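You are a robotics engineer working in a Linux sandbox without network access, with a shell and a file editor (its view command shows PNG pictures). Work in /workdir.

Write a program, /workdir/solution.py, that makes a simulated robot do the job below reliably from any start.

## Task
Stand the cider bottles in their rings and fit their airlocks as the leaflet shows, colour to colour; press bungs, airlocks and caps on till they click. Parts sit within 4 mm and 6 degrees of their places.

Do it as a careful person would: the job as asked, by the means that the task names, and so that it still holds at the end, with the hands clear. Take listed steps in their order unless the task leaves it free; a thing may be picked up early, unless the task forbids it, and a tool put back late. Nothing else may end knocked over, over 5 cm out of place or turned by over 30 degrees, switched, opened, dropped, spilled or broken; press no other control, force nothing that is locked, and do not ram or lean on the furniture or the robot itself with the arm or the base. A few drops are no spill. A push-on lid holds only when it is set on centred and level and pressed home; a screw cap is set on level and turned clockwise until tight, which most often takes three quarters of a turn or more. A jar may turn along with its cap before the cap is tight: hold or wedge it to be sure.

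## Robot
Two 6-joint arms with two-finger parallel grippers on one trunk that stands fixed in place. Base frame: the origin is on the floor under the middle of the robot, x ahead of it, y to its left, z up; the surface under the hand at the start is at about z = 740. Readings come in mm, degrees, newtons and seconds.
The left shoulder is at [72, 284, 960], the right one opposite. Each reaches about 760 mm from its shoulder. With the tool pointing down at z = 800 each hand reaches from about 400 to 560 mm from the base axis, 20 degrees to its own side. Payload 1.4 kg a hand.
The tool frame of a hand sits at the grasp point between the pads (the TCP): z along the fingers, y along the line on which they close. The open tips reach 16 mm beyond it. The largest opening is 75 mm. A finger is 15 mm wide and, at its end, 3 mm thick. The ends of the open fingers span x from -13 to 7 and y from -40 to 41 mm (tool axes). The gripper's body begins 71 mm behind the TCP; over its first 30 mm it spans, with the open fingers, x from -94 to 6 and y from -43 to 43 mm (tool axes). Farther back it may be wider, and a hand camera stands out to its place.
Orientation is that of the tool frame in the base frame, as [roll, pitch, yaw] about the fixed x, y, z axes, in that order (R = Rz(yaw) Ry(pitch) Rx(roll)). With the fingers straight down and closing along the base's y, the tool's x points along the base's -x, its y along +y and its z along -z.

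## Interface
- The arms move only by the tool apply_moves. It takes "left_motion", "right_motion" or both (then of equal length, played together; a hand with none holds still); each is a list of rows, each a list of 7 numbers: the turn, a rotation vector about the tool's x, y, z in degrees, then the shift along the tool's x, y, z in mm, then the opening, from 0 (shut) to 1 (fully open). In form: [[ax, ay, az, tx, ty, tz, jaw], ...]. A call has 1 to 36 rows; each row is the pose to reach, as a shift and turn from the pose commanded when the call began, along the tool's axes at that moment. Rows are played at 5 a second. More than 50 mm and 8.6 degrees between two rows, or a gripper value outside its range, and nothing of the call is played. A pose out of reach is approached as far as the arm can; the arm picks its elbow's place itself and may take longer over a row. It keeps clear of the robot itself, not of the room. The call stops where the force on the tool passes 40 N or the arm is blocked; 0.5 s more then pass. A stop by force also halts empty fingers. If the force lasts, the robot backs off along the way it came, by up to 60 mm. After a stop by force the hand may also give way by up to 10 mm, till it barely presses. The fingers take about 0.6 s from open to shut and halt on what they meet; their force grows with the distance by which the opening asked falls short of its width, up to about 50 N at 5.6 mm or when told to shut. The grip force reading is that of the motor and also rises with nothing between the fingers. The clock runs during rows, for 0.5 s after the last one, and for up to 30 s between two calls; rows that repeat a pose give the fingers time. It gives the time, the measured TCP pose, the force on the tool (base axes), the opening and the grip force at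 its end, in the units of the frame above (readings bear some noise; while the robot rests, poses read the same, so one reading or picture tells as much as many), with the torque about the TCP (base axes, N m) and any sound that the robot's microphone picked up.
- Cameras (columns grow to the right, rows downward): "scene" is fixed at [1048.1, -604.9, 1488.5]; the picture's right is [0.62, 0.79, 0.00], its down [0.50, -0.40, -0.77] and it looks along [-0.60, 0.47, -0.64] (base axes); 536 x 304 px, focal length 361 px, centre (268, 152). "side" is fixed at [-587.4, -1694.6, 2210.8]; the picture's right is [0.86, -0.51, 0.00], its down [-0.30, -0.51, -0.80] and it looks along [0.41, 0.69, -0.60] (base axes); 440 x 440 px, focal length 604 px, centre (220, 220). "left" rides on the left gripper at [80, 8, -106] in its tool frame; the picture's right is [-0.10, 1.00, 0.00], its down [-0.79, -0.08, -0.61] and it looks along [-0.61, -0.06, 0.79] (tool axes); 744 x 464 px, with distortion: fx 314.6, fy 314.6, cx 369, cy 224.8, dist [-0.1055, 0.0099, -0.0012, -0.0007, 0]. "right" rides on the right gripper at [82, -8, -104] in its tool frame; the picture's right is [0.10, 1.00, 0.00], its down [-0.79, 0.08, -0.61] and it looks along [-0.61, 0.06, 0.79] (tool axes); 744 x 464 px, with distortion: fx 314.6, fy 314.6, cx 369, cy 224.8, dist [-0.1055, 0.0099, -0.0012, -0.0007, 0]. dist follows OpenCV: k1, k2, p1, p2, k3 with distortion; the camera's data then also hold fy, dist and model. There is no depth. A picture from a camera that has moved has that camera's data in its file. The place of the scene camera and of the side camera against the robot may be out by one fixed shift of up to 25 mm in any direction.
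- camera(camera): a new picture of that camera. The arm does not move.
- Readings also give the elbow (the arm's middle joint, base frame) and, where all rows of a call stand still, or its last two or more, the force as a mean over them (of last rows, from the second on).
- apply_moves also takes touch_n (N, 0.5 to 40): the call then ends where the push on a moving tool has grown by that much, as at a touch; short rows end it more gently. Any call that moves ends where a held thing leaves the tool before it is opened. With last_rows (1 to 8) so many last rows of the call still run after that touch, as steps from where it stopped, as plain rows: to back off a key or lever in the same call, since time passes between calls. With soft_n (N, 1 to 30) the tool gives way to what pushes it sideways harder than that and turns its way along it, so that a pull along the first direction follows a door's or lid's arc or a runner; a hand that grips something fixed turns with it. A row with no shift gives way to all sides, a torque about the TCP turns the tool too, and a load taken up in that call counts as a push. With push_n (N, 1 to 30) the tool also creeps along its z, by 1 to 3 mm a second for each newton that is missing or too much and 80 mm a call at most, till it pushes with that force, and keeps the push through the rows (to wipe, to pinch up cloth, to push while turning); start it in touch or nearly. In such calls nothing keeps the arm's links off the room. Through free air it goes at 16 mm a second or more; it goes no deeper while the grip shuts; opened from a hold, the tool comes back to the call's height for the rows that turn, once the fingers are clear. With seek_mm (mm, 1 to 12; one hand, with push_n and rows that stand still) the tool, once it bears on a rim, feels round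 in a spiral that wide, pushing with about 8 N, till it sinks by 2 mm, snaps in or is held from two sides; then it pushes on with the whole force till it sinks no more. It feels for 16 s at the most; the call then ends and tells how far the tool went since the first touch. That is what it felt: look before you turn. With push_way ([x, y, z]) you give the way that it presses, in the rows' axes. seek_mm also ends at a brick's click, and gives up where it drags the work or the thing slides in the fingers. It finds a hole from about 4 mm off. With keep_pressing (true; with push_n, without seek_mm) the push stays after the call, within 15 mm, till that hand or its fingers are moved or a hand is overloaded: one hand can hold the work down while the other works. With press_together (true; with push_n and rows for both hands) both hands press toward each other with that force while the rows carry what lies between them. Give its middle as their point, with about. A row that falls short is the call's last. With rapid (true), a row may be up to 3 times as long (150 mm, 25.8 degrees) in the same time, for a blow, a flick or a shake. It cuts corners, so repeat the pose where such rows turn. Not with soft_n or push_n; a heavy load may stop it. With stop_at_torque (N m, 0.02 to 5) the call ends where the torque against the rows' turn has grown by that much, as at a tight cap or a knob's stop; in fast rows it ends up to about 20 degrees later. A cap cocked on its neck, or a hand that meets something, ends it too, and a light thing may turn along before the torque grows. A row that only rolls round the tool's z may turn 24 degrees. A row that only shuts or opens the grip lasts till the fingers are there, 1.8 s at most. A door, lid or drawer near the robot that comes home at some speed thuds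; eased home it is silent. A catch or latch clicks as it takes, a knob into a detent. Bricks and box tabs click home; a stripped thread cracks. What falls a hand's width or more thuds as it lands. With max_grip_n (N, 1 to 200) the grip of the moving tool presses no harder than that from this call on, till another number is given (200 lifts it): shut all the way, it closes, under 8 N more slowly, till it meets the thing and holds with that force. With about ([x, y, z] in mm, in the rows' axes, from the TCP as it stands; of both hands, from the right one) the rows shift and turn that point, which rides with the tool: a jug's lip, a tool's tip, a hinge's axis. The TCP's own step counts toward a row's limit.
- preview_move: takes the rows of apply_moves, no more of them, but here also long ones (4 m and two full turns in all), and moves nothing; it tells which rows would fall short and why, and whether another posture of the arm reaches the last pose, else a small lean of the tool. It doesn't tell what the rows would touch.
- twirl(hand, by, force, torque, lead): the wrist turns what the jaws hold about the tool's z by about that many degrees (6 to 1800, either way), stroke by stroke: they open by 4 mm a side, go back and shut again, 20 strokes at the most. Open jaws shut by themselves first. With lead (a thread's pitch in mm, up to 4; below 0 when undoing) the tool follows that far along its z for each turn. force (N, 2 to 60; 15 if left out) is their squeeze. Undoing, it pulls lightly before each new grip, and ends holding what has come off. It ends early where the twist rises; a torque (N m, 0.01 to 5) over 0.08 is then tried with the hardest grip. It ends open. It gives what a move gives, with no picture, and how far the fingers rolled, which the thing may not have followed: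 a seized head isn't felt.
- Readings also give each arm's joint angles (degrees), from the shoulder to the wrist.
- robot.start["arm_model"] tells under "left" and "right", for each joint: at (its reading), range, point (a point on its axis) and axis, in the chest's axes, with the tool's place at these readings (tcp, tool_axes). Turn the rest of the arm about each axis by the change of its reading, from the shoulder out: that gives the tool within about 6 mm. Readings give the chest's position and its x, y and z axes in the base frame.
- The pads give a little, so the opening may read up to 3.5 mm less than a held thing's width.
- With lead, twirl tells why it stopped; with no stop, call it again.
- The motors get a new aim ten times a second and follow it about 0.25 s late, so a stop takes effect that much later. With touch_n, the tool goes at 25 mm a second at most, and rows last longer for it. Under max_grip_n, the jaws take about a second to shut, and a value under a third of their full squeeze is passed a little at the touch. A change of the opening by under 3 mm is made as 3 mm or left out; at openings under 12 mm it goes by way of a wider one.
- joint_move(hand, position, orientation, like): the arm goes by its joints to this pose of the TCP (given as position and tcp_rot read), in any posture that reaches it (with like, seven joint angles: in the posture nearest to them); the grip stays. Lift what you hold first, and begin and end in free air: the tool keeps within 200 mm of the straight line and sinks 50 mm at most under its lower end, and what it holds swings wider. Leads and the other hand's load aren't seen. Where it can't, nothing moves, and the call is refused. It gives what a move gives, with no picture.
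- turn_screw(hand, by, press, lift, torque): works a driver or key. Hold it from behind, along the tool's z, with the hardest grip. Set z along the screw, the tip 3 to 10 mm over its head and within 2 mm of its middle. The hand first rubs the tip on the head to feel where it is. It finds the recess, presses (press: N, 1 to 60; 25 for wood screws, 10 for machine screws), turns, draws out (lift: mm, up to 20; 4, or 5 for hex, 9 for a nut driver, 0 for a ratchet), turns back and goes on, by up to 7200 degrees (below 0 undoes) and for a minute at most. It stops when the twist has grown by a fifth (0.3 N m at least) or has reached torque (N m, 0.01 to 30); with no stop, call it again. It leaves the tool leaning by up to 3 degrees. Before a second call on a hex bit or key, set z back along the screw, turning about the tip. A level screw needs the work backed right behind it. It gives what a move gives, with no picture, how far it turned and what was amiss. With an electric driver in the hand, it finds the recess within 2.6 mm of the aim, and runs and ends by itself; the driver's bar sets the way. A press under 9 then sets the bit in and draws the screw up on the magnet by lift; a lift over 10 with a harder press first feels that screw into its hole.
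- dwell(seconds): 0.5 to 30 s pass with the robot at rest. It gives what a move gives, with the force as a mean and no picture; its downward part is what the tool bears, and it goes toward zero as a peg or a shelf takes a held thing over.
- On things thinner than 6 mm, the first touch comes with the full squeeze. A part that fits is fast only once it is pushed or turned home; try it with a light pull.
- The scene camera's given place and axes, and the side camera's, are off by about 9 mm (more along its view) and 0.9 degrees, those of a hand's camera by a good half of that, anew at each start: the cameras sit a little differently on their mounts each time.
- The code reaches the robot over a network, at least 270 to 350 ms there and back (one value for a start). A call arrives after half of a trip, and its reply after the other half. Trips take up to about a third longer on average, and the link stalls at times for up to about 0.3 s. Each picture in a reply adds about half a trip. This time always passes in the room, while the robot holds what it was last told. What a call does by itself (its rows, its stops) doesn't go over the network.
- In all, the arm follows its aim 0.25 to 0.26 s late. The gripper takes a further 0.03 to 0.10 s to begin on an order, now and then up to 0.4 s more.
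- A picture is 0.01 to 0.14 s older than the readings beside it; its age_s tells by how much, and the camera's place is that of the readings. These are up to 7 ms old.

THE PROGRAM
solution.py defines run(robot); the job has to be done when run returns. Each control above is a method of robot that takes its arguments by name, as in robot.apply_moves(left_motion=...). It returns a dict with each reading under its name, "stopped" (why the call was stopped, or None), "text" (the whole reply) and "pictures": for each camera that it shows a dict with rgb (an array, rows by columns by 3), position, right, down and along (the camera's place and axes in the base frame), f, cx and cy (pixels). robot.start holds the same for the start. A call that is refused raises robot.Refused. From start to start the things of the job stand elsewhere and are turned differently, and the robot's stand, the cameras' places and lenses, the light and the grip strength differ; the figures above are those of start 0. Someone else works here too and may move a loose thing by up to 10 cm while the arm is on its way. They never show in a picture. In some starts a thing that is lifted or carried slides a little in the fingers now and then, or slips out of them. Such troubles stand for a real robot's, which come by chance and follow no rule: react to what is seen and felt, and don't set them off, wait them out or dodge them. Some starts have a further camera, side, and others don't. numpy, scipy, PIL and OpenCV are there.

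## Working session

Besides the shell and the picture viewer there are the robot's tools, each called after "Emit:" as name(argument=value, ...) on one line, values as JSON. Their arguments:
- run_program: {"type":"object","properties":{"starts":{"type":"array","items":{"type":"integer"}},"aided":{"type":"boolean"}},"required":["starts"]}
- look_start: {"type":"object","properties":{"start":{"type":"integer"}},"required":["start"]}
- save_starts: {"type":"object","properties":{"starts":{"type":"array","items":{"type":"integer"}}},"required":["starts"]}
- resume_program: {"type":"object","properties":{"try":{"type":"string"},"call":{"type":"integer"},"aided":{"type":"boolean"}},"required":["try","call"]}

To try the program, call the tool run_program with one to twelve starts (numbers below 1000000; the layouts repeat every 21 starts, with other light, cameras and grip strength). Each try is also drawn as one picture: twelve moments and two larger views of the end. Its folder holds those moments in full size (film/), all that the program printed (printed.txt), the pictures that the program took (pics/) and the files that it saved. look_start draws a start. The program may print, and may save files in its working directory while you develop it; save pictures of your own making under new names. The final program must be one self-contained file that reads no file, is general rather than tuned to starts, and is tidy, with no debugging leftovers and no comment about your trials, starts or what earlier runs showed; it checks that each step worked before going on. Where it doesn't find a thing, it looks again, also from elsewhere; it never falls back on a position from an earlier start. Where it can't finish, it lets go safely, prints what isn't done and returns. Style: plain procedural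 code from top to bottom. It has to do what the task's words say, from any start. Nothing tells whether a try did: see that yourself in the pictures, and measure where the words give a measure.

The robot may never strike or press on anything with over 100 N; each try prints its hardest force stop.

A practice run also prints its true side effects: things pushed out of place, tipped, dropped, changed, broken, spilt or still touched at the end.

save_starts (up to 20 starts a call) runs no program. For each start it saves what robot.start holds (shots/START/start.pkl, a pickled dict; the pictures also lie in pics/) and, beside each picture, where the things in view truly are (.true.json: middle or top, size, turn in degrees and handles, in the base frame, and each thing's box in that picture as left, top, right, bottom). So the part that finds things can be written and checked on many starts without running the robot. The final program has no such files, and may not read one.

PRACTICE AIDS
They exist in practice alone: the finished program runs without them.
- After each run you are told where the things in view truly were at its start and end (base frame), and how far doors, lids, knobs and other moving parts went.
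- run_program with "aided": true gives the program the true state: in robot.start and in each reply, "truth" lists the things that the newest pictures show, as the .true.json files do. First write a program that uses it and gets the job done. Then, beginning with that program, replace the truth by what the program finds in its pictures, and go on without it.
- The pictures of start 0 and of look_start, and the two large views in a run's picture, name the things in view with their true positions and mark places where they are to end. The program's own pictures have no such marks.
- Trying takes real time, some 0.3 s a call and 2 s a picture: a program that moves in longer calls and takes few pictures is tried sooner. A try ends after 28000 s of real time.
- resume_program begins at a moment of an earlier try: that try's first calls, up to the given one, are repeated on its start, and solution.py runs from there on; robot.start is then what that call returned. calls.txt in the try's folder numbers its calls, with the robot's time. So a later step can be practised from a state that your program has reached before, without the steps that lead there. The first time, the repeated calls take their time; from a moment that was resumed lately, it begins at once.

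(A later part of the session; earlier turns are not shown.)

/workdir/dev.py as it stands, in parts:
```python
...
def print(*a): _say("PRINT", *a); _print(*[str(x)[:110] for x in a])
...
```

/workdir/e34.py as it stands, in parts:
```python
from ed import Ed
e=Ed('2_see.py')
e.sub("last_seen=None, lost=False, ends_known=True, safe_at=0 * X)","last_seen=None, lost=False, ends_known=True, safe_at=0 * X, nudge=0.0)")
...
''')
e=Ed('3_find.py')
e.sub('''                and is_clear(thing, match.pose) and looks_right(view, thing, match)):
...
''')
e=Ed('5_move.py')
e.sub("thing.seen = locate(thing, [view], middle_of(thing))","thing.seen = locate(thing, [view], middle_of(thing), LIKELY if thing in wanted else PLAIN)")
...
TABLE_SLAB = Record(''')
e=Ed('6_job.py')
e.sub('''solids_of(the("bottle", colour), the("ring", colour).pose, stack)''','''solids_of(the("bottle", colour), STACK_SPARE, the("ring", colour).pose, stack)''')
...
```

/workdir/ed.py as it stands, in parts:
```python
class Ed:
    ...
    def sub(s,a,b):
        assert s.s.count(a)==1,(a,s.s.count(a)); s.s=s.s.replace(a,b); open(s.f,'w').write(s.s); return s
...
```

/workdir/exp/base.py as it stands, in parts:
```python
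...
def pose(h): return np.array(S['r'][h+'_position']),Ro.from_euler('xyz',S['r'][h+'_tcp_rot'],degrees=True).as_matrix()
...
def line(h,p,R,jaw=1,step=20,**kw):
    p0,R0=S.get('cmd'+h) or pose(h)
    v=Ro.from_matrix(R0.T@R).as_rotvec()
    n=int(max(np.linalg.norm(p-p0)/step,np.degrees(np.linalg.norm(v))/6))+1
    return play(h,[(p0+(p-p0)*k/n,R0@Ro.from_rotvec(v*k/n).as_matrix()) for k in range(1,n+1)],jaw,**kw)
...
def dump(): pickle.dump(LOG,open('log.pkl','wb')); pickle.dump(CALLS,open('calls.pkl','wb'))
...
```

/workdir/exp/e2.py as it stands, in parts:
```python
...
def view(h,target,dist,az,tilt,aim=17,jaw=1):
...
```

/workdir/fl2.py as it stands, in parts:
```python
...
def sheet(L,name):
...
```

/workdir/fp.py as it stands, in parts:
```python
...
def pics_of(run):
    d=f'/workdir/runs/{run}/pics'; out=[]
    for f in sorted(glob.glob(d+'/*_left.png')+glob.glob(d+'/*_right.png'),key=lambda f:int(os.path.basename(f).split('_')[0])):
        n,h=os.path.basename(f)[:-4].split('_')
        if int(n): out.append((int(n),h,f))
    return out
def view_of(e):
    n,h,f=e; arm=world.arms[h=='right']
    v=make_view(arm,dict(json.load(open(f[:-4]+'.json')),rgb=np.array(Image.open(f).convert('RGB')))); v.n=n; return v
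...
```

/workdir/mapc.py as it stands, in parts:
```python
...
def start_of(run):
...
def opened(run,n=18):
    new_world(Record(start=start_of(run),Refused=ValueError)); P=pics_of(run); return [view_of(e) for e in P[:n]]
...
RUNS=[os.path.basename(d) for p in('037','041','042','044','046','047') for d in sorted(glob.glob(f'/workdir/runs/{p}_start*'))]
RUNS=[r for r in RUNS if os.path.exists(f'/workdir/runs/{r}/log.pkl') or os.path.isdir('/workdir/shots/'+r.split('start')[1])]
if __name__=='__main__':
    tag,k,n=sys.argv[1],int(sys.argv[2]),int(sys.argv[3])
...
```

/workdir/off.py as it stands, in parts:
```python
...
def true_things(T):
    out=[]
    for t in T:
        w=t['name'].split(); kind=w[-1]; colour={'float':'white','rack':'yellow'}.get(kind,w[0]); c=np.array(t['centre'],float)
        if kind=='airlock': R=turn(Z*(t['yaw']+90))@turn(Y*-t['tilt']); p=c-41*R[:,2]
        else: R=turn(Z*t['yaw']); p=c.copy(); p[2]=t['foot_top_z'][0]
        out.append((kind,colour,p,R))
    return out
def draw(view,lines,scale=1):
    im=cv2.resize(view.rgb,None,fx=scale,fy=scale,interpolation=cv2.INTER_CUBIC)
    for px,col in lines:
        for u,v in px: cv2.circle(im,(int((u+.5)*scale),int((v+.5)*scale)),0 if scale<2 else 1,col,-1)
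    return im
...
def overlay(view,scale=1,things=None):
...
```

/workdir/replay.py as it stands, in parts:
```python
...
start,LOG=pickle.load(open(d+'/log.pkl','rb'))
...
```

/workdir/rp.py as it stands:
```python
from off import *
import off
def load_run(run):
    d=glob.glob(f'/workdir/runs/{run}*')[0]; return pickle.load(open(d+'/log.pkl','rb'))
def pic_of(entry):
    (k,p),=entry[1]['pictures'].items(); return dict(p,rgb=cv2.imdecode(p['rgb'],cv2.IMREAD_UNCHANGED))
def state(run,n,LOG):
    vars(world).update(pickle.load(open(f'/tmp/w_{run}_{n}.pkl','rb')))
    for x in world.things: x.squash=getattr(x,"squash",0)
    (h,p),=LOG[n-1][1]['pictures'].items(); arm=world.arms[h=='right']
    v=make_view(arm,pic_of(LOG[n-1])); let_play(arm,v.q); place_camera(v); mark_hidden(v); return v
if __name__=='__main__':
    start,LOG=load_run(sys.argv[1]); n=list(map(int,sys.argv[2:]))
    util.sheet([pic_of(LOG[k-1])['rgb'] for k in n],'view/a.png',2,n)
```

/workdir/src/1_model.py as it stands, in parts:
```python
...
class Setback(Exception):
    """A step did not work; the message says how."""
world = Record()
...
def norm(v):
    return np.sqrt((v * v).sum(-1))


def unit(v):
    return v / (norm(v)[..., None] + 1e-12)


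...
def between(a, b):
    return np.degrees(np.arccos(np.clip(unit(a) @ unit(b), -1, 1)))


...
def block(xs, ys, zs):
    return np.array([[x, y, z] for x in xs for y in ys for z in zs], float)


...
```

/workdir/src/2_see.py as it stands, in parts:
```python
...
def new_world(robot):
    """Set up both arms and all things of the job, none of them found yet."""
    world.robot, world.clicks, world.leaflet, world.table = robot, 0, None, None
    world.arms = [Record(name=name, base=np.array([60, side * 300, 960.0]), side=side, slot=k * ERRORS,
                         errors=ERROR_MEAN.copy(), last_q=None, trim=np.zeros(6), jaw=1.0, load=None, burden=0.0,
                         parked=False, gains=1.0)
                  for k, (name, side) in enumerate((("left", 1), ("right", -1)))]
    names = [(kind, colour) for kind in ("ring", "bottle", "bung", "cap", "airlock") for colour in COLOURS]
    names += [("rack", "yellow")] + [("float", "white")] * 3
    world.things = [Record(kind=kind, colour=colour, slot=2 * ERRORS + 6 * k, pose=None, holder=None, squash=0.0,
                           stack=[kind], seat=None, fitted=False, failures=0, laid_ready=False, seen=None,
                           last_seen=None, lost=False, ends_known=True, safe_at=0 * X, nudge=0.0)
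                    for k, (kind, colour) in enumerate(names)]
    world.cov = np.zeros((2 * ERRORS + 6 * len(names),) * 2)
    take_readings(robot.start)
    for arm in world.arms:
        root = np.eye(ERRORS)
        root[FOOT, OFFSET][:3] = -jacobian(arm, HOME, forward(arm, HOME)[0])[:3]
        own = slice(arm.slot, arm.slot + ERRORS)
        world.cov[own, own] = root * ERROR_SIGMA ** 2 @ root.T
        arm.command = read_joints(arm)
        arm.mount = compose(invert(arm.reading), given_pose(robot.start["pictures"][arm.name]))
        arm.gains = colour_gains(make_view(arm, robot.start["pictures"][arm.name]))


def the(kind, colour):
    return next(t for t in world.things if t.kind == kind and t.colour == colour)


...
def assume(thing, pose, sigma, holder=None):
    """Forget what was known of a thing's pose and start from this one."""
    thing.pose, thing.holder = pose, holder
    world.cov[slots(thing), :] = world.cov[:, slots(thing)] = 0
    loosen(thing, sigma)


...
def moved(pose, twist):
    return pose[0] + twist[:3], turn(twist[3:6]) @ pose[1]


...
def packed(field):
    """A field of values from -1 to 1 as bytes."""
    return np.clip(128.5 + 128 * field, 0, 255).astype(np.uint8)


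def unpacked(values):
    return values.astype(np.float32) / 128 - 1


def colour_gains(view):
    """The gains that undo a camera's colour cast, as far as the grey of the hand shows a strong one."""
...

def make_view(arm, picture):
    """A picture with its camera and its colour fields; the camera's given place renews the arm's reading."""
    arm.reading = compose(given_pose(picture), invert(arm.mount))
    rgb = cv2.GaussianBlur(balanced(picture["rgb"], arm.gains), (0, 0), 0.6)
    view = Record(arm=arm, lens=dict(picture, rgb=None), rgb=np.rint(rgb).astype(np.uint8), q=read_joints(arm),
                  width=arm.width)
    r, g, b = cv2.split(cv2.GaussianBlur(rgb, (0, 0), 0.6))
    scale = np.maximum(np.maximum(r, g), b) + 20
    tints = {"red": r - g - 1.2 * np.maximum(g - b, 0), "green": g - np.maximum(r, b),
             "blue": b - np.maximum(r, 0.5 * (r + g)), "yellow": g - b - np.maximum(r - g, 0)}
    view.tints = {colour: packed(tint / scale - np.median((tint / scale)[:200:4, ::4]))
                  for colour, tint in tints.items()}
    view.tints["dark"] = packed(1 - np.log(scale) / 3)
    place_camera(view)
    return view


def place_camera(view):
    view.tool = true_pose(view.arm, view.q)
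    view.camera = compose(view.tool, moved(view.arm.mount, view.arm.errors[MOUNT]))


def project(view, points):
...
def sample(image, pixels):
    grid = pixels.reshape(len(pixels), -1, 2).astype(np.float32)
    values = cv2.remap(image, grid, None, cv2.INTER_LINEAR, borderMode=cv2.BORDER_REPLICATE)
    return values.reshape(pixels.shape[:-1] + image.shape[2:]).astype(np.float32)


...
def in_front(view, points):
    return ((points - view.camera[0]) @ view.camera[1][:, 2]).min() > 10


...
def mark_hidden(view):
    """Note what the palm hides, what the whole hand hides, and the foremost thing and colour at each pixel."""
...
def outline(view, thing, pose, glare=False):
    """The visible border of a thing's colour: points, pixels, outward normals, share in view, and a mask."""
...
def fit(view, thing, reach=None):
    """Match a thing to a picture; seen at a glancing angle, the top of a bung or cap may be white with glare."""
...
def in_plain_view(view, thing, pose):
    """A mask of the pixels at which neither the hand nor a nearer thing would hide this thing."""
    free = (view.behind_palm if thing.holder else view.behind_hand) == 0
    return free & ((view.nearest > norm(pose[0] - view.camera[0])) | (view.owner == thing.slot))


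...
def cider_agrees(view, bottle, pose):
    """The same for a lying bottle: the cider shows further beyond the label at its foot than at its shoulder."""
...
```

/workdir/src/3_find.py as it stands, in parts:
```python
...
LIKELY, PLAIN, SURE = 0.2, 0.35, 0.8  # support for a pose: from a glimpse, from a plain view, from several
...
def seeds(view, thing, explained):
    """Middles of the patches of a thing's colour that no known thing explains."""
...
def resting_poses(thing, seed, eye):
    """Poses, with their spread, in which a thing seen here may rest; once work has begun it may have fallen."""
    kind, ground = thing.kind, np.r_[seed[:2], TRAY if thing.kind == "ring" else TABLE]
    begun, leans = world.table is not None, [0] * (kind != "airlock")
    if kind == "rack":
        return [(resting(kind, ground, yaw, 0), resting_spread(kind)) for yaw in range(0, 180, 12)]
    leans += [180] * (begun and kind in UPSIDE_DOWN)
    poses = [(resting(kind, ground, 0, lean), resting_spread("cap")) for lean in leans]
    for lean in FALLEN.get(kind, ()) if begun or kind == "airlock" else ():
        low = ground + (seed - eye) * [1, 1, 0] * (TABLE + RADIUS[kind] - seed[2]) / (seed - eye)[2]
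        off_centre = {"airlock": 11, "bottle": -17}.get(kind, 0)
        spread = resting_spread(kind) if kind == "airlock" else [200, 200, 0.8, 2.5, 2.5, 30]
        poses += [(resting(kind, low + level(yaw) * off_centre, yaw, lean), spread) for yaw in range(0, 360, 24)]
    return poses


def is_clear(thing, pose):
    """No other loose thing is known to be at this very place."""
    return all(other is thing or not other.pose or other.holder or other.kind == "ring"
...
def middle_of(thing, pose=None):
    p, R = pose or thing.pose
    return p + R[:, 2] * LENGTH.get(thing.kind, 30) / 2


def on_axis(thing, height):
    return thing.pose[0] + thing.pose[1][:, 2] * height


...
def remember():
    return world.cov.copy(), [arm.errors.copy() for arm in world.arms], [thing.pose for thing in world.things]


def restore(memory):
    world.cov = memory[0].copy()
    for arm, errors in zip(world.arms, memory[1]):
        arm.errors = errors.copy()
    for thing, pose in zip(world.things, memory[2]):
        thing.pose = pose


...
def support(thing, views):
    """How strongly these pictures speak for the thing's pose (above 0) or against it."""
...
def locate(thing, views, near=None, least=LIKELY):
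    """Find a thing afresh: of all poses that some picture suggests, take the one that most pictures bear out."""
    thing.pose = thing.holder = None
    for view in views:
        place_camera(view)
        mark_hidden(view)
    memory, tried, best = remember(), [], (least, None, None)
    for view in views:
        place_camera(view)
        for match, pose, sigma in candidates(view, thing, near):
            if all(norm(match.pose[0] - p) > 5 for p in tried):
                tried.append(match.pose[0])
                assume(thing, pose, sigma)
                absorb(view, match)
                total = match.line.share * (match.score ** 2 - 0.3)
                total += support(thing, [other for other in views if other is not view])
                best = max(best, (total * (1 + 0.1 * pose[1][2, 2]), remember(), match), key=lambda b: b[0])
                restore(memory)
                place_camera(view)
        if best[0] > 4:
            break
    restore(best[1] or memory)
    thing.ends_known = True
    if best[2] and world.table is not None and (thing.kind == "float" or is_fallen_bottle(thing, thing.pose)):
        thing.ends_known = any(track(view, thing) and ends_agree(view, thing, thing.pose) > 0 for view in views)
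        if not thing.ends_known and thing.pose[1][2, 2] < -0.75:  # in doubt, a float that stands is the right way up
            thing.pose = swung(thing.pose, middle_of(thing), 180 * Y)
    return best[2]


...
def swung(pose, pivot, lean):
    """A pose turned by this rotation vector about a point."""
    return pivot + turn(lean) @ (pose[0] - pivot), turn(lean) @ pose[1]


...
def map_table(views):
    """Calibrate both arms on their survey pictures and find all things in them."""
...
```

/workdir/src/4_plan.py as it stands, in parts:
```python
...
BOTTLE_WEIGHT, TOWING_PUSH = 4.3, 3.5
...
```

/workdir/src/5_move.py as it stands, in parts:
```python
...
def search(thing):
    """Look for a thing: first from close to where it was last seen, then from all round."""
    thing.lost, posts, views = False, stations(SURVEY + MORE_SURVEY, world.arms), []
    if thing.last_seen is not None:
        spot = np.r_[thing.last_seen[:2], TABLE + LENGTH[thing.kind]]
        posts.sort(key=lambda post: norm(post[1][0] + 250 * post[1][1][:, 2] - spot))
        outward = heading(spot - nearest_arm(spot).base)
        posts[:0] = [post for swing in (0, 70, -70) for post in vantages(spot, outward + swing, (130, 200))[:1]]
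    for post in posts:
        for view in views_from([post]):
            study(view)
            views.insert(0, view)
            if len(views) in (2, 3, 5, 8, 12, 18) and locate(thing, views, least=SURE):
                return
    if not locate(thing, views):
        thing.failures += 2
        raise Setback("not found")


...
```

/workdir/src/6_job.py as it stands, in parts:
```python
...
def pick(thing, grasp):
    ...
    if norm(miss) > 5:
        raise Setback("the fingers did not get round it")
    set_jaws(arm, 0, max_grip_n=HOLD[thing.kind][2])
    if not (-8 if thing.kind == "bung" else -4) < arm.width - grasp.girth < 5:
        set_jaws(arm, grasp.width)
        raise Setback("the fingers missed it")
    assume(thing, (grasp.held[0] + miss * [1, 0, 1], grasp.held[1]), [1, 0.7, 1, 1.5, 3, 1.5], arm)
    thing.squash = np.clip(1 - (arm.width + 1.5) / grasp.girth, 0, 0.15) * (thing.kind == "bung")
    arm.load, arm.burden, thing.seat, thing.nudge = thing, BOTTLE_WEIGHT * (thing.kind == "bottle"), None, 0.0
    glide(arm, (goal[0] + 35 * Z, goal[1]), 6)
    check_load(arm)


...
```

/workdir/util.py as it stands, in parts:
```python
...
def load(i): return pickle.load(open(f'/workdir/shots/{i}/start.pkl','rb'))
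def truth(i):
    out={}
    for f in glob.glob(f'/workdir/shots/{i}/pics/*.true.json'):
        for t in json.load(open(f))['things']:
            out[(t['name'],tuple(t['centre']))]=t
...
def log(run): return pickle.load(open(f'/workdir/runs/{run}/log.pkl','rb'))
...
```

View /workdir/view/a.png

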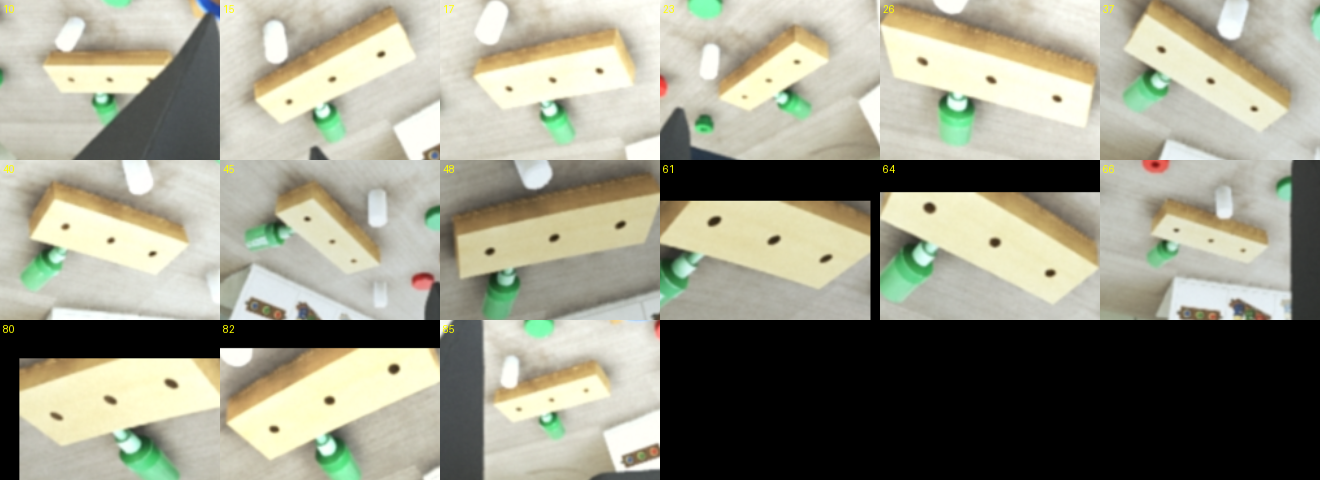

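```bash
cd /workdir && export OMP_NUM_THREADS=1 && cat > t80.py <<'E'
from mapc import *
def field(v,k,cap):
    r,g,b=cv2.split(cv2.GaussianBlur(v.rgb.astype(np.float32),(0,0),.6)); scale=np.maximum(np.maximum(r,g),b)+20
    f=(g-b-np.maximum(r-g,0))/scale; f-=np.median(f[:200:4,::4]); l=np.log(g+20); l-=np.median(l[:200:4,::4])
    return packed(f+k*np.clip(l,-1,cap))
OPT=[(0,1),(.15,1),(.25,1),(.25,.25),(.35,.2),(.5,.15)]
out={}
for run in (RUNS+['054_start1090','054_start1069'])[int(sys.argv[1])::2]:
    if os.path.exists(f'/workdir/maps/old_{run}.pkl'):
        vars(world).update(pickle.load(open(f'/workdir/maps/old_{run}.pkl','rb'))); st=start_of(run)
        for a in world.arms: a.gains=1.; a.gains=colour_gains(make_view(a,st['pictures'][a.name]))
        V=[view_of(e) for e in pics_of(run)[:18]]
    else:
        V=opened(run); map_table(V); pickle.dump({k:v for k,v in vars(world).items() if k!='robot'},open(f'/workdir/maps/old_{run}.pkl','wb'))
    t=the('rack','yellow'); l=int(run.split('start')[1])%21; T=[x for s in (l,l+21,1008+l,1029+l) if os.path.isdir(f'shots/{s}') for x in true_things(util.truth(s)) if x[0]=='rack'][0]; found=t.pose is not None
    rows=[]
    for v in V:
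        assume(t,T[2:],[2,2,.4,.3,.3,1]); place_camera(v); mark_hidden(v)
        if not in_front(v,T[2][None]) or outline(v,t,t.pose).share<.5: continue
        row=[]
        for k,cap in OPT:
            v.tints['yellow']=field(v,k,cap); m=fit(v,t); line=m.line if m else outline(v,t,t.pose)
            ins=unpacked(v.tints['yellow'][line.coloured[line.ids]&in_plain_view(v,t,t.pose)]); sd=seeds(v,t,0*v.behind_hand); near=[norm((x-T[2])[:2])<25 for x in sd]
            row.append([m.score if m else 0,(ins>.08).mean()>.7,any(near),len(near)-sum(near),np.median(ins)])
        rows.append(row)
    out[run]=found,np.array(rows,float)
pickle.dump(out,open(f'/tmp/e{sys.argv[1]}.pkl','wb'))
E
(python t80.py 0 & python t80.py 1; wait); cat > t81.py <<'E'
from off import *
out={}
for k in(0,1): out.update(pickle.load(open(f'/tmp/e{k}.pkl','rb')))
print('not found',[r for r,(f,A) in out.items() if not f])
A=np.concatenate([a for f,a in out.values()]); print(A.shape); print('score ok seed false med\n',A.mean(0)); print('good',((A[...,0]>.65)&(A[...,1]>0)&(A[...,2]>0)).mean(0))
G={r:((a[...,0]>.65)&(a[...,1]>0)&(a[...,2]>0)).mean(0) for r,(f,a) in out.items()}
for r in sorted(G,key=lambda r:G[r][0])[:8]: print(r,len(out[r][1]),G[r],out[r][1][...,0].mean(0))
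print(np.min(list(G.values()),0))
E
python t81.py
```

```text
Traceback (most recent call last):
  File "/workdir/t80.py", line 15, in <module>
    t=the('rack','yellow'); l=int(run.split('start')[1])%21; T=[x for s in (l,l+21,1008+l,1029+l) if os.path.isdir(f'shots/{s}') for x in true_things(util.truth(s)) if x[0]=='rack'][0]; found=t.pose is not None
                                                               ~~~~~~~~~~~~~~~~~~~~~~~~~~~~~~~~~~~~~~~~~~~~~~~~~~~~~~~~~~~~~~~~~~~~~~~~~~~~~~~~~~~~~~~~~~~~~~~~~~~~~~~~~~~~~~~~~~~~~~^^^
IndexError: list index out of range
Traceback (most recent call last):
  File "/workdir/t80.py", line 15, in <module>
    t=the('rack','yellow'); l=int(run.split('start')[1])%21; T=[x for s in (l,l+21,1008+l,1029+l) if os.path.isdir(f'shots/{s}') for x in true_things(util.truth(s)) if x[0]=='rack'][0]; found=t.pose is not None
                                                               ~~~~~~~~~~~~~~~~~~~~~~~~~~~~~~~~~~~~~~~~~~~~~~~~~~~~~~~~~~~~~~~~~~~~~~~~~~~~~~~~~~~~~~~~~~~~~~~~~~~~~~~~~~~~~~~~~~~~~~^^^
IndexError: list index out of range
Traceback (most recent call last):
  File "/workdir/t81.py", line 4, in <module>
    print('not found',[r for r,(f,A) in out.items() if not f])
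                               ^^^^^
ValueError: too many values to unpack (expected 2)
```

```bash
cd /workdir && export OMP_NUM_THREADS=1 && python - <<'E'
s=open('t80.py').read()
s=s.replace("T=[x for s in (l,l+21,1008+l,1029+l) if os.path.isdir(f'shots/{s}') for x in true_things(util.truth(s)) if x[0]=='rack'][0]; found=t.pose is not None","found=t.pose is not None; T=([x for s in os.listdir('shots') if int(s)%21==l for x in true_things(util.truth(s)) if x[0]=='rack']+[(0,0,*(t.pose or (0,0)))])[0]")
s=s.replace("    rows=[]\n","    rows=[]\n    if not found and T[0]==0: print('no rack',run); continue\n    if found and norm(t.pose[0]-T[2])>6: print('off',run,t.pose[0],T[2])\n")
open('t80.py','w').write(s)
E
(python t80.py 0 & python t80.py 1; wait); python t81.py
```

```text
off 044_start590090 [ 653.05 -354.2   739.7 ] [ 660. -350.  740.]
off 042_start178599 [ 603.66 -350.99  739.59] [ 610. -350.  740.]
not found ['054_start1090']
(657, 6, 5)
score ok seed false med
 [[0.91 0.95 0.75 2.38 0.13]
 [0.97 0.98 0.75 2.06 0.18]
 [0.98 0.99 0.76 2.16 0.2 ]
 [0.98 0.99 0.76 2.12 0.19]
 [0.99 0.99 0.74 2.19 0.2 ]
 [0.99 0.99 0.69 2.36 0.21]]
good [0.73 0.75 0.75 0.75 0.73 0.69]
054_start1090 11 [0.09 0.27 0.36 0.36 0.45 0.64] [0.32 0.59 0.77 0.77 0.87 0.96]
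047_start847306 11 [0.36 0.45 0.45 0.45 0.45 0.36] [0.77 0.84 0.89 0.88 0.87 0.87]
042_start566475 13 [0.38 0.69 0.92 0.85 0.85 0.85] [0.73 0.9  0.97 0.96 0.97 0.97]
044_start590090 12 [0.42 0.58 0.58 0.58 0.67 0.75] [0.62 0.9  0.95 0.94 0.94 0.94]
042_start405235 13 [0.46 0.62 0.62 0.62 0.62 0.62] [0.67 0.91 0.97 0.96 0.98 0.98]
041_start908452 14 [0.5  0.5  0.5  0.5  0.43 0.43] [0.94 0.97 0.98 0.98 0.98 0.99]
044_start721464 14 [0.5  0.5  0.5  0.5  0.5  0.57] [0.93 0.96 0.98 0.97 0.98 0.99]
042_start873931 15 [0.6  0.73 0.73 0.73 0.73 0.73] [0.9  0.99 1.   1.   1.   1.  ]
[0.09 0.27 0.36 0.36 0.43 0.36]
```

```bash
cd /workdir && export OMP_NUM_THREADS=1 && python - <<'E'
from ed import Ed
e=Ed('2_see.py')
e.sub('''    view.tints = {colour: packed(tint / scale - np.median((tint / scale)[:200:4, ::4]))
                  for colour, tint in tints.items()}
    view.tints["dark"] = packed(1 - np.log(scale) / 3)
''','''    tints = {colour: above_table(tint / scale) for colour, tint in tints.items()}
    tints["yellow"] += 0.4 * np.minimum(above_table(np.log(g + 20)), 0.18)  # the rack is faint, but also bright
    tints["dark"] = 1 - np.log(scale) / 3
    view.tints = {colour: packed(tint) for colour, tint in tints.items()}
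''')
e.sub('''def make_view(arm, picture):''','''def above_table(field):
    """A field less its usual value in the upper part of the picture, which mostly shows the table."""
    return field - np.median(field[:200:4, ::4])


def make_view(arm, picture):''')
s=open('mapc.py').read().replace("if __name__","RUNS+=['054_start1090','054_start1069','054_start1079','054_start1050']\nif __name__"); open('mapc.py','w').write(s)
E
cat > mapr.py <<'E'
from mapc import *
TR={}
def truth_l(l):
    if l not in TR:
        TR[l]=[]
        for s in os.listdir('shots'):
            if int(s)%21==l:
                for x in true_things(util.truth(s)):
                    if not any(x[:2]==y[:2] and norm(x[2]-y[2])<8 for y in TR[l]): TR[l].append(x)
    return TR[l]
for tag in sys.argv[1:]:
    miss=[];bad=[];E=[]
    for run in RUNS:
        f=f'/workdir/maps/{tag}_{run}.pkl'
        if not os.path.exists(f): continue
        w=pickle.load(open(f,'rb')); l=int(run.split('start')[1])%21
        for t in w['things']:
            if not t.pose: miss.append(f'{run[9:]}:{t.kind}-{t.colour[0]}'); continue
            d=[norm(p-t.pose[0]) for k,c,p,R in truth_l(l) if (k,c)==(t.kind,t.colour)]
            if d:
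                E.append(min(d))
                if min(d)>12: bad.append(f'{run[9:]}:{t.kind}-{t.colour[0]}:{min(d):.0f}')
    print(tag,len(E),np.percentile(E,[50,90,99]),'\n missing',len(miss),*miss,'\n bad',*bad)
E
(python mapc.py new 0 2 > /tmp/o1 2>&1 &  python mapc.py new 1 2 > /tmp/o2 2>&1; wait); cat /tmp/o1 /tmp/o2 | tail -n 5; python mapr.py old new
```

```text
old 795 [ 2.32 59.69 83.37] 
 missing 22 3017:cap-r 778820:cap-r 989230:bottle-g 989230:bottle-b 799316:cap-r 112877:float-w 371468:cap-g 566475:airlock-r 158827:bottle-g 158827:bottle-b 966866:airlock-r 159982:bottle-g 159982:bottle-b 210105:airlock-r 229886:cap-g 477050:cap-r 531147:float-w 847306:ring-g 847306:airlock-g 1090:airlock-g 1090:rack-y 1069:airlock-g 
 bad 268853:airlock-r:41 268853:airlock-g:58 268853:airlock-b:85 3017:airlock-r:79 3017:airlock-g:59 376951:airlock-r:15 376951:airlock-g:59 50123:airlock-r:82 50123:airlock-g:59 654159:airlock-r:80 654159:airlock-g:58 654159:airlock-b:80 724985:airlock-r:21 724985:airlock-g:60 724985:airlock-b:80 778820:airlock-r:79 778820:airlock-g:59 834820:airlock-g:83 834820:airlock-b:58 989230:airlock-r:83 989230:airlock-g:57 989230:airlock-b:66 102864:airlock-r:79 102864:airlock-g:59 102864:airlock-b:83 280803:airlock-r:80 280803:airlock-g:62 286069:airlock-g:80 286069:airlock-b:61 337250:airlock-r:42 337250:airlock-g:57 337250:airlock-b:85 608905:airlock-r:79 608905:airlock-b:81 701660:airlock-r:49 701660:airlock-g:63 701660:airlock-b:83 760251:airlock-r:81 760251:airlock-g:60 760251:airlock-b:82 799316:airlock-r:77 799316:airlock-g:60 908452:airlock-g:63 908452:airlock-b:81 112877:airlock-r:26 112877:airlock-g:62 112877:airlock-b:81 178599:airlock-r:84 178599:airlock-g:82 178599:airlock-b:79 371468:airlock-g:59 371468:airlock-b:81 405235:airlock-r:51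 405235:airlock-b:82 668258:airlock-r:81 668258:airlock-g:61 843130:airlock-r:15 843130:airlock-g:59 873931:airlock-r:40 873931:airlock-g:77 873931:airlock-b:76 878511:airlock-r:81 878511:airlock-g:82 878511:airlock-b:82 158827:airlock-r:82 158827:airlock-g:60 158827:airlock-b:69 225949:airlock-r:82 225949:airlock-b:82 385694:airlock-r:48 385694:airlock-g:60 385694:airlock-b:82 590090:airlock-r:44 590090:airlock-g:60 590090:airlock-b:89 721464:airlock-r:80 721464:airlock-g:58 721464:airlock-b:81 827596:airlock-g:82 827596:airlock-b:59 848112:airlock-r:81 848112:airlock-g:57 848112:airlock-b:85 890718:airlock-g:56 966866:airlock-g:60 966866:airlock-b:77 159982:airlock-r:81 159982:airlock-g:60 159982:airlock-b:69 314151:airlock-r:82 314151:airlock-g:61 419526:airlock-r:81 419526:airlock-g:60 419526:airlock-b:83 655497:airlock-g:57 814771:airlock-g:65 814771:airlock-b:81 912730:airlock-g:84 912730:airlock-b:57 915081:airlock-r:80 915081:airlock-g:58 915081:airlock-b:84 978274:airlock-r:80 978274:airlock-b:84 229886:airlock-g:58 229886:airlock-b:82 477050:airlock-r:80 477050:airlock-g:61 531147:airlock-r:83 531147:airlock-g:82 531147:airlock-b:82 847306:airlock-r:52 847306:airlock-b:82 1090:airlock-r:52 1090:airlock-b:81 1069:airlock-r:51 1069:airlock-b:83
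new 828 [ 2.17 59.47 83.12] 
 missing 20 3017:cap-r 724985:bottle-g 778820:cap-r 989230:bottle-g 989230:bottle-b 799316:cap-r 112877:float-w 371468:cap-g 566475:airlock-r 158827:bottle-g 158827:bottle-b 966866:airlock-r 159982:bottle-g 159982:bottle-b 229886:cap-g 477050:cap-r 531147:float-w 847306:airlock-g 1090:airlock-g 1069:airlock-g 
 bad 268853:airlock-r:44 268853:airlock-g:59 268853:airlock-b:89 3017:airlock-r:79 3017:airlock-g:59 376951:airlock-r:15 376951:airlock-g:59 50123:airlock-r:82 50123:airlock-g:59 654159:airlock-r:80 654159:airlock-g:58 654159:airlock-b:80 724985:airlock-r:21 724985:airlock-g:59 724985:airlock-b:80 778820:airlock-r:78 778820:airlock-g:60 834820:airlock-g:83 834820:airlock-b:59 989230:airlock-r:82 989230:airlock-g:58 989230:airlock-b:67 102864:airlock-r:79 102864:airlock-g:59 102864:airlock-b:82 280803:airlock-r:80 280803:airlock-g:62 286069:airlock-g:82 286069:airlock-b:60 337250:airlock-r:41 337250:airlock-g:57 337250:airlock-b:85 608905:airlock-r:79 608905:airlock-b:81 701660:airlock-r:49 701660:airlock-g:62 701660:airlock-b:83 760251:airlock-r:81 760251:airlock-g:60 760251:airlock-b:82 799316:airlock-r:77 799316:airlock-g:60 908452:airlock-g:64 908452:airlock-b:83 112877:airlock-r:26 112877:airlock-g:61 112877:airlock-b:81 178599:airlock-r:84 178599:airlock-g:82 178599:airlock-b:80 371468:airlock-g:58 371468:airlock-b:81 405235:airlock-r:51 405235:airlock-b:82 668258:airlock-r:80 668258:airlock-g:61 843130:airlock-r:15 843130:airlock-g:59 873931:airlock-r:40 873931:airlock-g:77 873931:airlock-b:75 878511:airlock-r:81 878511:airlock-g:82 878511:airlock-b:82 158827:airlock-r:82 158827:airlock-g:59 158827:airlock-b:68 225949:airlock-r:82 225949:airlock-b:83 385694:airlock-r:49 385694:airlock-g:60 385694:airlock-b:82 590090:airlock-r:44 590090:airlock-g:60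 590090:airlock-b:89 721464:airlock-r:80 721464:airlock-g:58 721464:airlock-b:81 827596:airlock-g:82 827596:airlock-b:59 848112:airlock-r:81 848112:airlock-g:58 848112:airlock-b:85 890718:airlock-g:56 966866:airlock-g:60 966866:airlock-b:77 159982:airlock-r:81 159982:airlock-g:60 159982:airlock-b:69 314151:airlock-r:81 314151:airlock-g:61 419526:airlock-r:81 419526:airlock-g:60 419526:airlock-b:83 655497:airlock-g:57 814771:airlock-g:64 814771:airlock-b:80 912730:airlock-g:82 912730:airlock-b:59 915081:airlock-r:80 915081:airlock-g:58 915081:airlock-b:84 978274:airlock-r:80 978274:airlock-b:84 229886:airlock-g:58 229886:airlock-b:82 477050:airlock-r:79 477050:airlock-g:60 531147:airlock-r:83 531147:airlock-g:82 531147:airlock-b:82 847306:airlock-r:52 847306:airlock-b:81 1090:airlock-r:52 1090:airlock-b:81 1069:airlock-r:51 1069:airlock-b:83 1079:airlock-r:51 1079:airlock-g:58 1079:airlock-b:82
```

```bash
cd /workdir && grep -n "PRINT\|HEARD/STOP.*thud\|search\|relay\|tow\|pick bot\|put_down\|inspect" runs/054_start1069/trace.txt | cut -c1-130 | head -34; grep "locate bot-g" runs/054_start1069/trace.txt | sed -E 's/ +/ /g; s/\[ /[/g' | cut -c1-120 | head -30
```

```text
22: 59  150.3 put_down left  
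32: 76  187.1 put_down left  
37: 84  205.8 pick bot-g  ('l', [31.0, 648.0, 874.0, 0.0, 44.0, 0.0], np.float64(34.0))
45: 94  226.3 PRINT green bottle: it slipped from the fingers
48: 95  228.1 search bot-g 
56:166  407.8 PRINT green bottle: not found
58:166  407.8 pick bot-r  ('l', [35.0, 344.0, 875.0, 0.0, 36.0, 0.0], np.float64(34.0))
73:193  453.0 pick bot-b  ('l', [3.0, 339.0, 875.0, 0.0, 36.0, 0.0], np.float64(34.0))
88:220  493.5 search bot-g 
95:260  598.5 inspect bot-g 
97:263  610.1 PRINT green bottle: no hand can get at it
99:263  610.1 PRINT green bottle: no hand can get at it
101:263  610.1 search bot-g 
106:279  644.2 inspect bot-g 
109:281  650.5 PRINT green bottle: no hand can get at it
111:281  650.5 PRINT green bottle: no hand can get at it
113:281  650.5 search bot-g 
120:320  749.2 inspect bot-g 
123:323  759.0 pick bot-g  ('l', [23.0, 523.0, 787.0, 24.0, 20.0, -20.0], np.float64(66.0))
128:332  777.4 put_down left  
135:341  795.9 pick bot-g  ('l', [38.0, 353.0, 777.0, -101.0, -20.0, 0.0], np.float64(66.0))
140:350  817.4 put_down left 
147:360  843.9 pick bot-g  ('l', [37.0, 349.0, 875.0, 20.0, 32.0, 0.0], np.float64(34.0))
169:396  908.8 put_down right  
242:534 1153.8 put_down right  
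277:595 1280.7 put_down left  
308:652 1395.7 put_down right  
373:760 1596.3 put_down right  
451:904 1850.6 PRINT All three bottles are fitted.
 37 76.7 locate bot-g 0.9 est[622. 632.1 812.4] t1 err[-2. -0.9 0.4] t0
 99 233.9 locate bot-g None true[[533.0, 483.0, 786.0]]
101 239.4 locate bot-g None true[[533.0, 483.0, 786.0]]
105 246.4 locate bot-g None true[[533.0, 483.0, 786.0]]
111 262.5 locate bot-g None true[[533.0, 483.0, 786.0]]
119 280.0 locate bot-g None true[[533.0, 483.0, 786.0]]
134 327.5 locate bot-g None true[[533.0, 483.0, 786.0]]
166 407.8 locate bot-g None true[[533.0, 483.0, 786.0]]
225 503.9 locate bot-g None true[[546.0, 497.0, 785.0]]
227 509.4 locate bot-g None true[[546.0, 497.0, 785.0]]
231 516.4 locate bot-g None true[[546.0, 497.0, 785.0]]
237 532.8 locate bot-g None true[[546.0, 497.0, 785.0]]
245 550.2 locate bot-g None true[[546.0, 497.0, 785.0]]
260 598.5 locate bot-g 0.76 est[544. 498.3 776.7] t77 err[-2. 1.3 -8.3] t79
267 618.3 locate bot-g None true[[546.0, 497.0, 785.0]]
269 623.9 locate bot-g None true[[546.0, 497.0, 785.0]]
273 631.1 locate bot-g None true[[546.0, 497.0, 785.0]]
279 644.2 locate bot-g 0.92 est[557.9 525.2 774.4] t103 err[11.9 28.2 -10.6] t79
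281 650.5 locate bot-g None true[[546.0, 497.0, 785.0]]
285 659.1 locate bot-g None true[[546.0, 497.0, 785.0]]
287 664.7 locate bot-g None true[[546.0, 497.0, 785.0]]
291 671.8 locate bot-g None true[[546.0, 497.0, 785.0]]
297 685.0 locate bot-g None true[[546.0, 497.0, 785.0]]
305 704.4 locate bot-g None true[[546.0, 497.0, 785.0]]
320 749.2 locate bot-g 0.74 est[556.6 524.6 773.6] t102 err[10.6 27.6 -11.4] t79
323 759.0 locate bot-g None true[[546.0, 497.0, 785.0]]
```

```bash
cd /workdir && export OMP_NUM_THREADS=1 && sed -i "s|d=\[norm(p-t.pose\[0\]) for|d=[norm(p+R[:,2]*LENGTH.get(k,30)/2-middle_of(t)) for|; s|print(tag,len(E),np.percentile(E,\[50,90,99\]),'\\\\n missing',len(miss),\*miss,'\\\\n bad',\*bad)|print(tag,len(E),np.percentile(E,[50,90,99]),'missing',len(miss),'bad',len(bad),*bad[:8])|" mapr.py && python mapr.py old new | cut -c1-400; cat > cast5.py <<'E'
import glob,os,json,numpy as np,cv2
from PIL import Image
rows=[]
for d in sorted(glob.glob('shots/1???')):
    for h in('left','right'):
        im=np.array(Image.open(f'{d}/pics/000_{h}.png').convert('RGB')).astype(np.float32); g=im.mean(2); S=[]
        for t in json.load(open(f'{d}/pics/000_{h}.true.json'))['things']:
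            if t['name'].split()[-1] in('bung','cap') and t.get('box'):
                l,tp,r,b=t['box']; P=im[max(tp,0):b,max(l,0):r].reshape(-1,3)
                if len(P)<100: continue
                r_,g_,b_=P.T; c=t['name'].split()[0]
                x={'red':r_-g_,'green':g_-np.maximum(r_,b_),'blue':b_-np.maximum(r_,.5*(r_+g_))}[c]/(P.max(1)+20)
                if np.percentile(x,60)>.1: S.append(np.percentile(x,60)/{'red':.6,'green':.42,'blue':.55}[c])
        s1=cv2.GaussianBlur(g,(0,0),.8); s2=cv2.GaussianBlur(g,(0,0),2.5); gm=lambda s:np.hypot(cv2.Sobel(s,-1,1,0),cv2.Sobel(s,-1,0,1))[150:380,150:600]
        sharp=np.percentile(gm(s1),99.5)/np.percentile(gm(s2),99.5)
        noise=np.median(np.abs(im-cv2.GaussianBlur(im,(0,0),1.5))[400:450,280:460])
        rows.append((os.path.basename(d)+h[0],np.median(S) if len(S)>1 else np.nan,sharp,noise,(im.max(2)>250)[:200].mean(),np.median(g[:200])))
A=np.array([r[1:] for r in rows]); np.set_printoptions(precision=2,suppress=True,linewidth=170)
for k,n in enumerate('sat sharp noise clip bright'.split()):
    o=[i for i in np.argsort(A[:,k]) if np.isfinite(A[i,k])]; print(n,np.nanpercentile(A[:,k],[0,5,50,95,100]),[rows[i][0] for i in o[:6]],[rows[i][0] for i in o[-6:]],A[[r[0] for r in rows].index('1090l'),k].round(2),A[[r[0] for r in rows].index('1090r'),k].round(2))
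E
python cast5.py
```

```text
old 795 [2.   4.43 8.15] missing 22 bad 0
new 828 [1.86 4.67 8.39] missing 20 bad 0
sat [0.47 0.72 0.91 1.03 1.09] ['1060r', '1057r', '1090r', '1097l', '1044r', '1036r'] ['1071r', '1093r', '1099r', '1026r', '1078l', '1095r'] 0.75 0.64
sharp [1.69 1.81 2.09 2.3  2.5 ] ['1027l', '1047l', '1057r', '1040l', '1056r', '1064r'] ['1018l', '1091l', '1097l', '1072r', '1056l', '1055l'] 1.94 1.9
noise [0.72 0.79 1.25 2.01 2.32] ['1064r', '1010r', '1043r', '1092r', '1055l', '1031r'] ['1089l', '1019l', '1069l', '1022l', '1073r', '1059r'] 1.23 0.93
clip [0.   0.   0.   0.01 0.25] ['1000r', '1001l', '1001r', '1004r', '1014l', '1011r'] ['1060r', '1090l', '1054l', '1007r', '1025l', '1069l'] 0.05 0.0
bright [ 70.67 123.93 164.17 198.35 223.  ] ['1050r', '1092r', '1040r', '1033l', '1068l', '1012l'] ['1007r', '1007l', '1003r', '1084l', '1069l', '1090l'] 223.0 177.67
```

```bash
cd /workdir && export OMP_NUM_THREADS=1 && python - <<'E'
from ed import Ed
e=Ed('3_find.py')
e.sub('''for yaw in range(0, 360, 24)]
    return poses
''','''for yaw in range(0, 360, 24)]
    if thing.propped:  # on the tray, the rack or another part
        rise = np.r_[(eye - seed) * 10 / (eye - seed)[2], 0 * X]
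        return [(moved(pose, rise), np.maximum(spread, [0, 0, 9, 7, 7, 0])) for pose, spread in poses]
    return poses
''')
e=Ed('2_see.py')
e.sub('''                           last_seen=None, lost=False, ends_known=True, safe_at=0 * X, nudge=0.0)''','''                           last_seen=None, lost=False, propped=False, ends_known=True, safe_at=0 * X, nudge=0.0)''')
e=Ed('5_move.py')
e.sub('''    if not locate(thing, views):
        thing.failures += 2
        raise Setback("not found")
''','''    for thing.propped, least in ((False, SURE), (True, SURE), (False, LIKELY), (True, PLAIN)):
        if locate(thing, views, least=least):
            return
    thing.propped, thing.failures = False, thing.failures + 2
    raise Setback("not found")
''')
e=Ed('6_job.py')
e.sub('''    arm.load, arm.burden, thing.seat, thing.nudge = thing, BOTTLE_WEIGHT * (thing.kind == "bottle"), None, 0.0
''','''    arm.load, arm.burden = thing, BOTTLE_WEIGHT * (thing.kind == "bottle")
    thing.seat, thing.nudge, thing.propped = None, 0.0, False
''')
E
python replay.py 054_start1069 166 260 && cat > t82.py <<'E'
from rp import *
run='054_start1069'; start,LOG=load_run(run); ims=[]
for n,lo,c in ((166,95,(533,483,786)),(260,220,(546,497,785))):
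    vars(world).update(pickle.load(open(f'/tmp/w_{run}_{n}.pkl','rb')))
    for x in world.things: x.propped=False
    V=[make_view(world.arms['right' in LOG[k][1]['pictures']],pic_of(LOG[k])) for k in range(lo,n) if 'camera' in LOG[k][0]][::-1]; t=the('bottle','green')
    for t.propped in (False,True):
        for m in (5,12,len(V)):
            mem=remember(); t0=time.time(); r=locate(t,V[-m:],least=LIKELY)
            print(n,t.propped,m,r and (round(r.score,2),middle_of(t)-c,round(between(t.pose[1][:,2],Z)),t.ends_known,round(support(t,V[-m:]),2)),round(time.time()-t0))
            if t.propped and m==len(V):
                for v in V[-4:-1]:
                    place_camera(v); u=project(v,np.array(c,float)); ims.append(cv2.warpAffine(overlay(v,1,[t]),np.float32([[1,0,160-u[0]],[0,1,130-u[1]]]),(320,260)))
            restore(mem)
util.sheet(ims,'view/a.png',3)
E
python t82.py
```

```text
166 False 5 None 0
166 False 12 None 1
166 False 33 None 2
166 True 5 (np.float64(0.88), array([14.34, 27.08, -9.96]), 105, False, np.float64(0.42)) 0
166 True 12 (np.float64(1.0), array([ 14.65,  27.03, -10.3 ]), 105, False, np.float64(2.17)) 1
166 True 33 (np.float64(0.99), array([ 14.84,  27.44, -10.05]), 104, False, np.float64(3.42)) 2
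260 False 5 None 0
260 False 12 None 1
260 False 18 None 1
260 True 5 (np.float64(0.88), array([-5.36, -0.13, -2.33]), 77, False, np.float64(0.41)) 0
260 True 12 (np.float64(0.98), array([ 10.13,  29.78, -10.18]), 103, False, np.float64(2.06)) 1
260 True 18 (np.float64(0.98), array([ 9.71, 30.27, -9.64]), 103, False, np.float64(3.45)) 2
```

View /workdir/view/a.png

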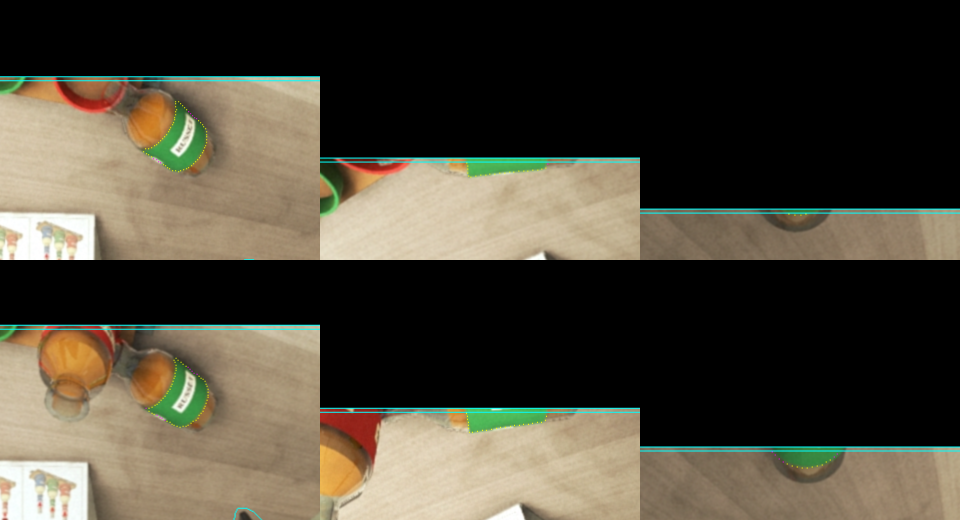

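```bash
cd /workdir && export OMP_NUM_THREADS=1 && cat > t83.py <<'E'
from rp import *
run='054_start1069'; start,LOG=load_run(run); ims=[];names=[]
n,lo=166,95
vars(world).update(pickle.load(open(f'/tmp/w_{run}_{n}.pkl','rb')))
for x in world.things: x.propped=False
V=[make_view(world.arms['right' in LOG[k][1]['pictures']],pic_of(LOG[k])) for k in range(lo,n) if 'camera' in LOG[k][0]][::-1]; t=the('bottle','green'); t.propped=True
locate(t,V); rev=t.pose; true=swung(t.pose,on_axis(t,55),180*t.pose[1][:,1])
def vals(view,pose):
    p,axis=pose[0],pose[1][:,2]; sight=unit(p+55*axis-view.camera[0]); frame=np.array([unit(np.cross(axis,sight)),-sight,axis])
    px=[project(view,p+block((-24,-20,20,24),(0,),h)@frame) for h in((5,8,11),(105,102,99))]
    r,_,b=sample(view.rgb,np.array(px)).T; return np.median((r-b)/(r+20),axis=0),sight@axis,px
for v in V:
    place_camera(v); t.pose=true; mark_hidden(v); l=outline(v,t,true)
    if l.share<.3: continue
    a,s,px=vals(v,true); print(v.arm.name[0],round(l.share,2),round(s,2),a,cider_agrees(v,t,true),cider_agrees(v,t,rev))
    u=project(v,on_axis(t,70)); im=draw(v,[(px[0],(0,0,255)),(px[1],(255,0,0))],2); ims.append(cv2.warpAffine(im,np.float32([[1,0,130-2*u[0]],[0,1,130-2*u[1]]]),(260,260))); names.append(round(s,2))
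util.sheet(ims[:10],'view/a.png',5,names)
E
python t83.py
```

```text
r 0.4 -0.98 [0.45 0.39] 0 0
r 0.43 -0.94 [0.24 0.55] 0 0
r 0.69 -0.98 [0.45 0.41] 0 0
r 0.83 -0.92 [0.03 0.52] 0 0
l 1.0 -0.83 [0.04 0.47] 0 0
l 1.0 -0.79 [-0.02  0.46] 0 0
l 0.63 -0.66 [0.11 0.54] 0 0
l 0.9 -0.93 [0.29 0.47] 0 0
l 0.6 -0.43 [0.44 0.54] 0 0
l 1.0 -0.63 [-0.09  0.52] 0 0
```

View /workdir/view/a.png

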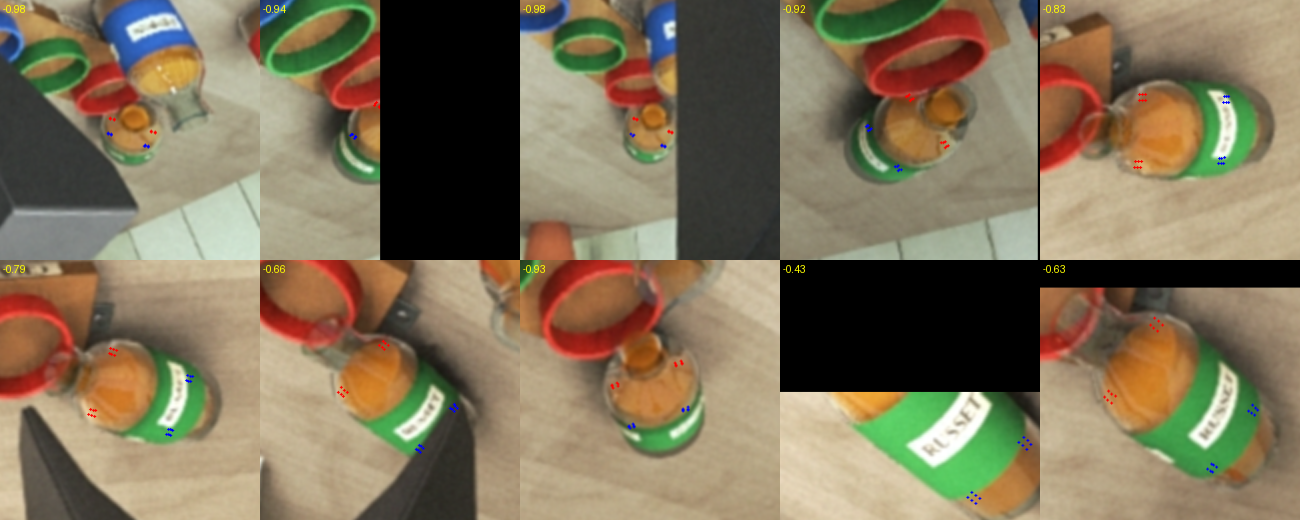

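```bash
cd /workdir && export OMP_NUM_THREADS=1 && python - <<'E'
from ed import Ed
Ed('3_find.py').sub("(total * (1 + 0.1 * pose[1][2, 2]), remember()","(total * (1 + 0.1 * thing.pose[1][2, 2]), remember()")
E
python t82.py | grep True; awk 'length>120' src/*.py; bash mk.sh
```

```text
166 True 5 (np.float64(0.88), array([-4.05, -1.2 , -1.22]), 75, False, np.float64(0.47)) 0
166 True 12 (np.float64(1.0), array([ 14.65,  27.03, -10.3 ]), 105, False, np.float64(2.17)) 1
166 True 33 (np.float64(0.99), array([ 14.84,  27.44, -10.05]), 104, False, np.float64(3.42)) 2
260 True 5 (np.float64(0.88), array([-5.36, -0.13, -2.33]), 77, False, np.float64(0.41)) 0
260 True 12 (np.float64(1.0), array([-5.74, -0.28, -2.26]), 77, False, np.float64(2.13)) 1
260 True 18 (np.float64(0.98), array([ 9.71, 30.27, -9.64]), 103, False, np.float64(3.45)) 1
```

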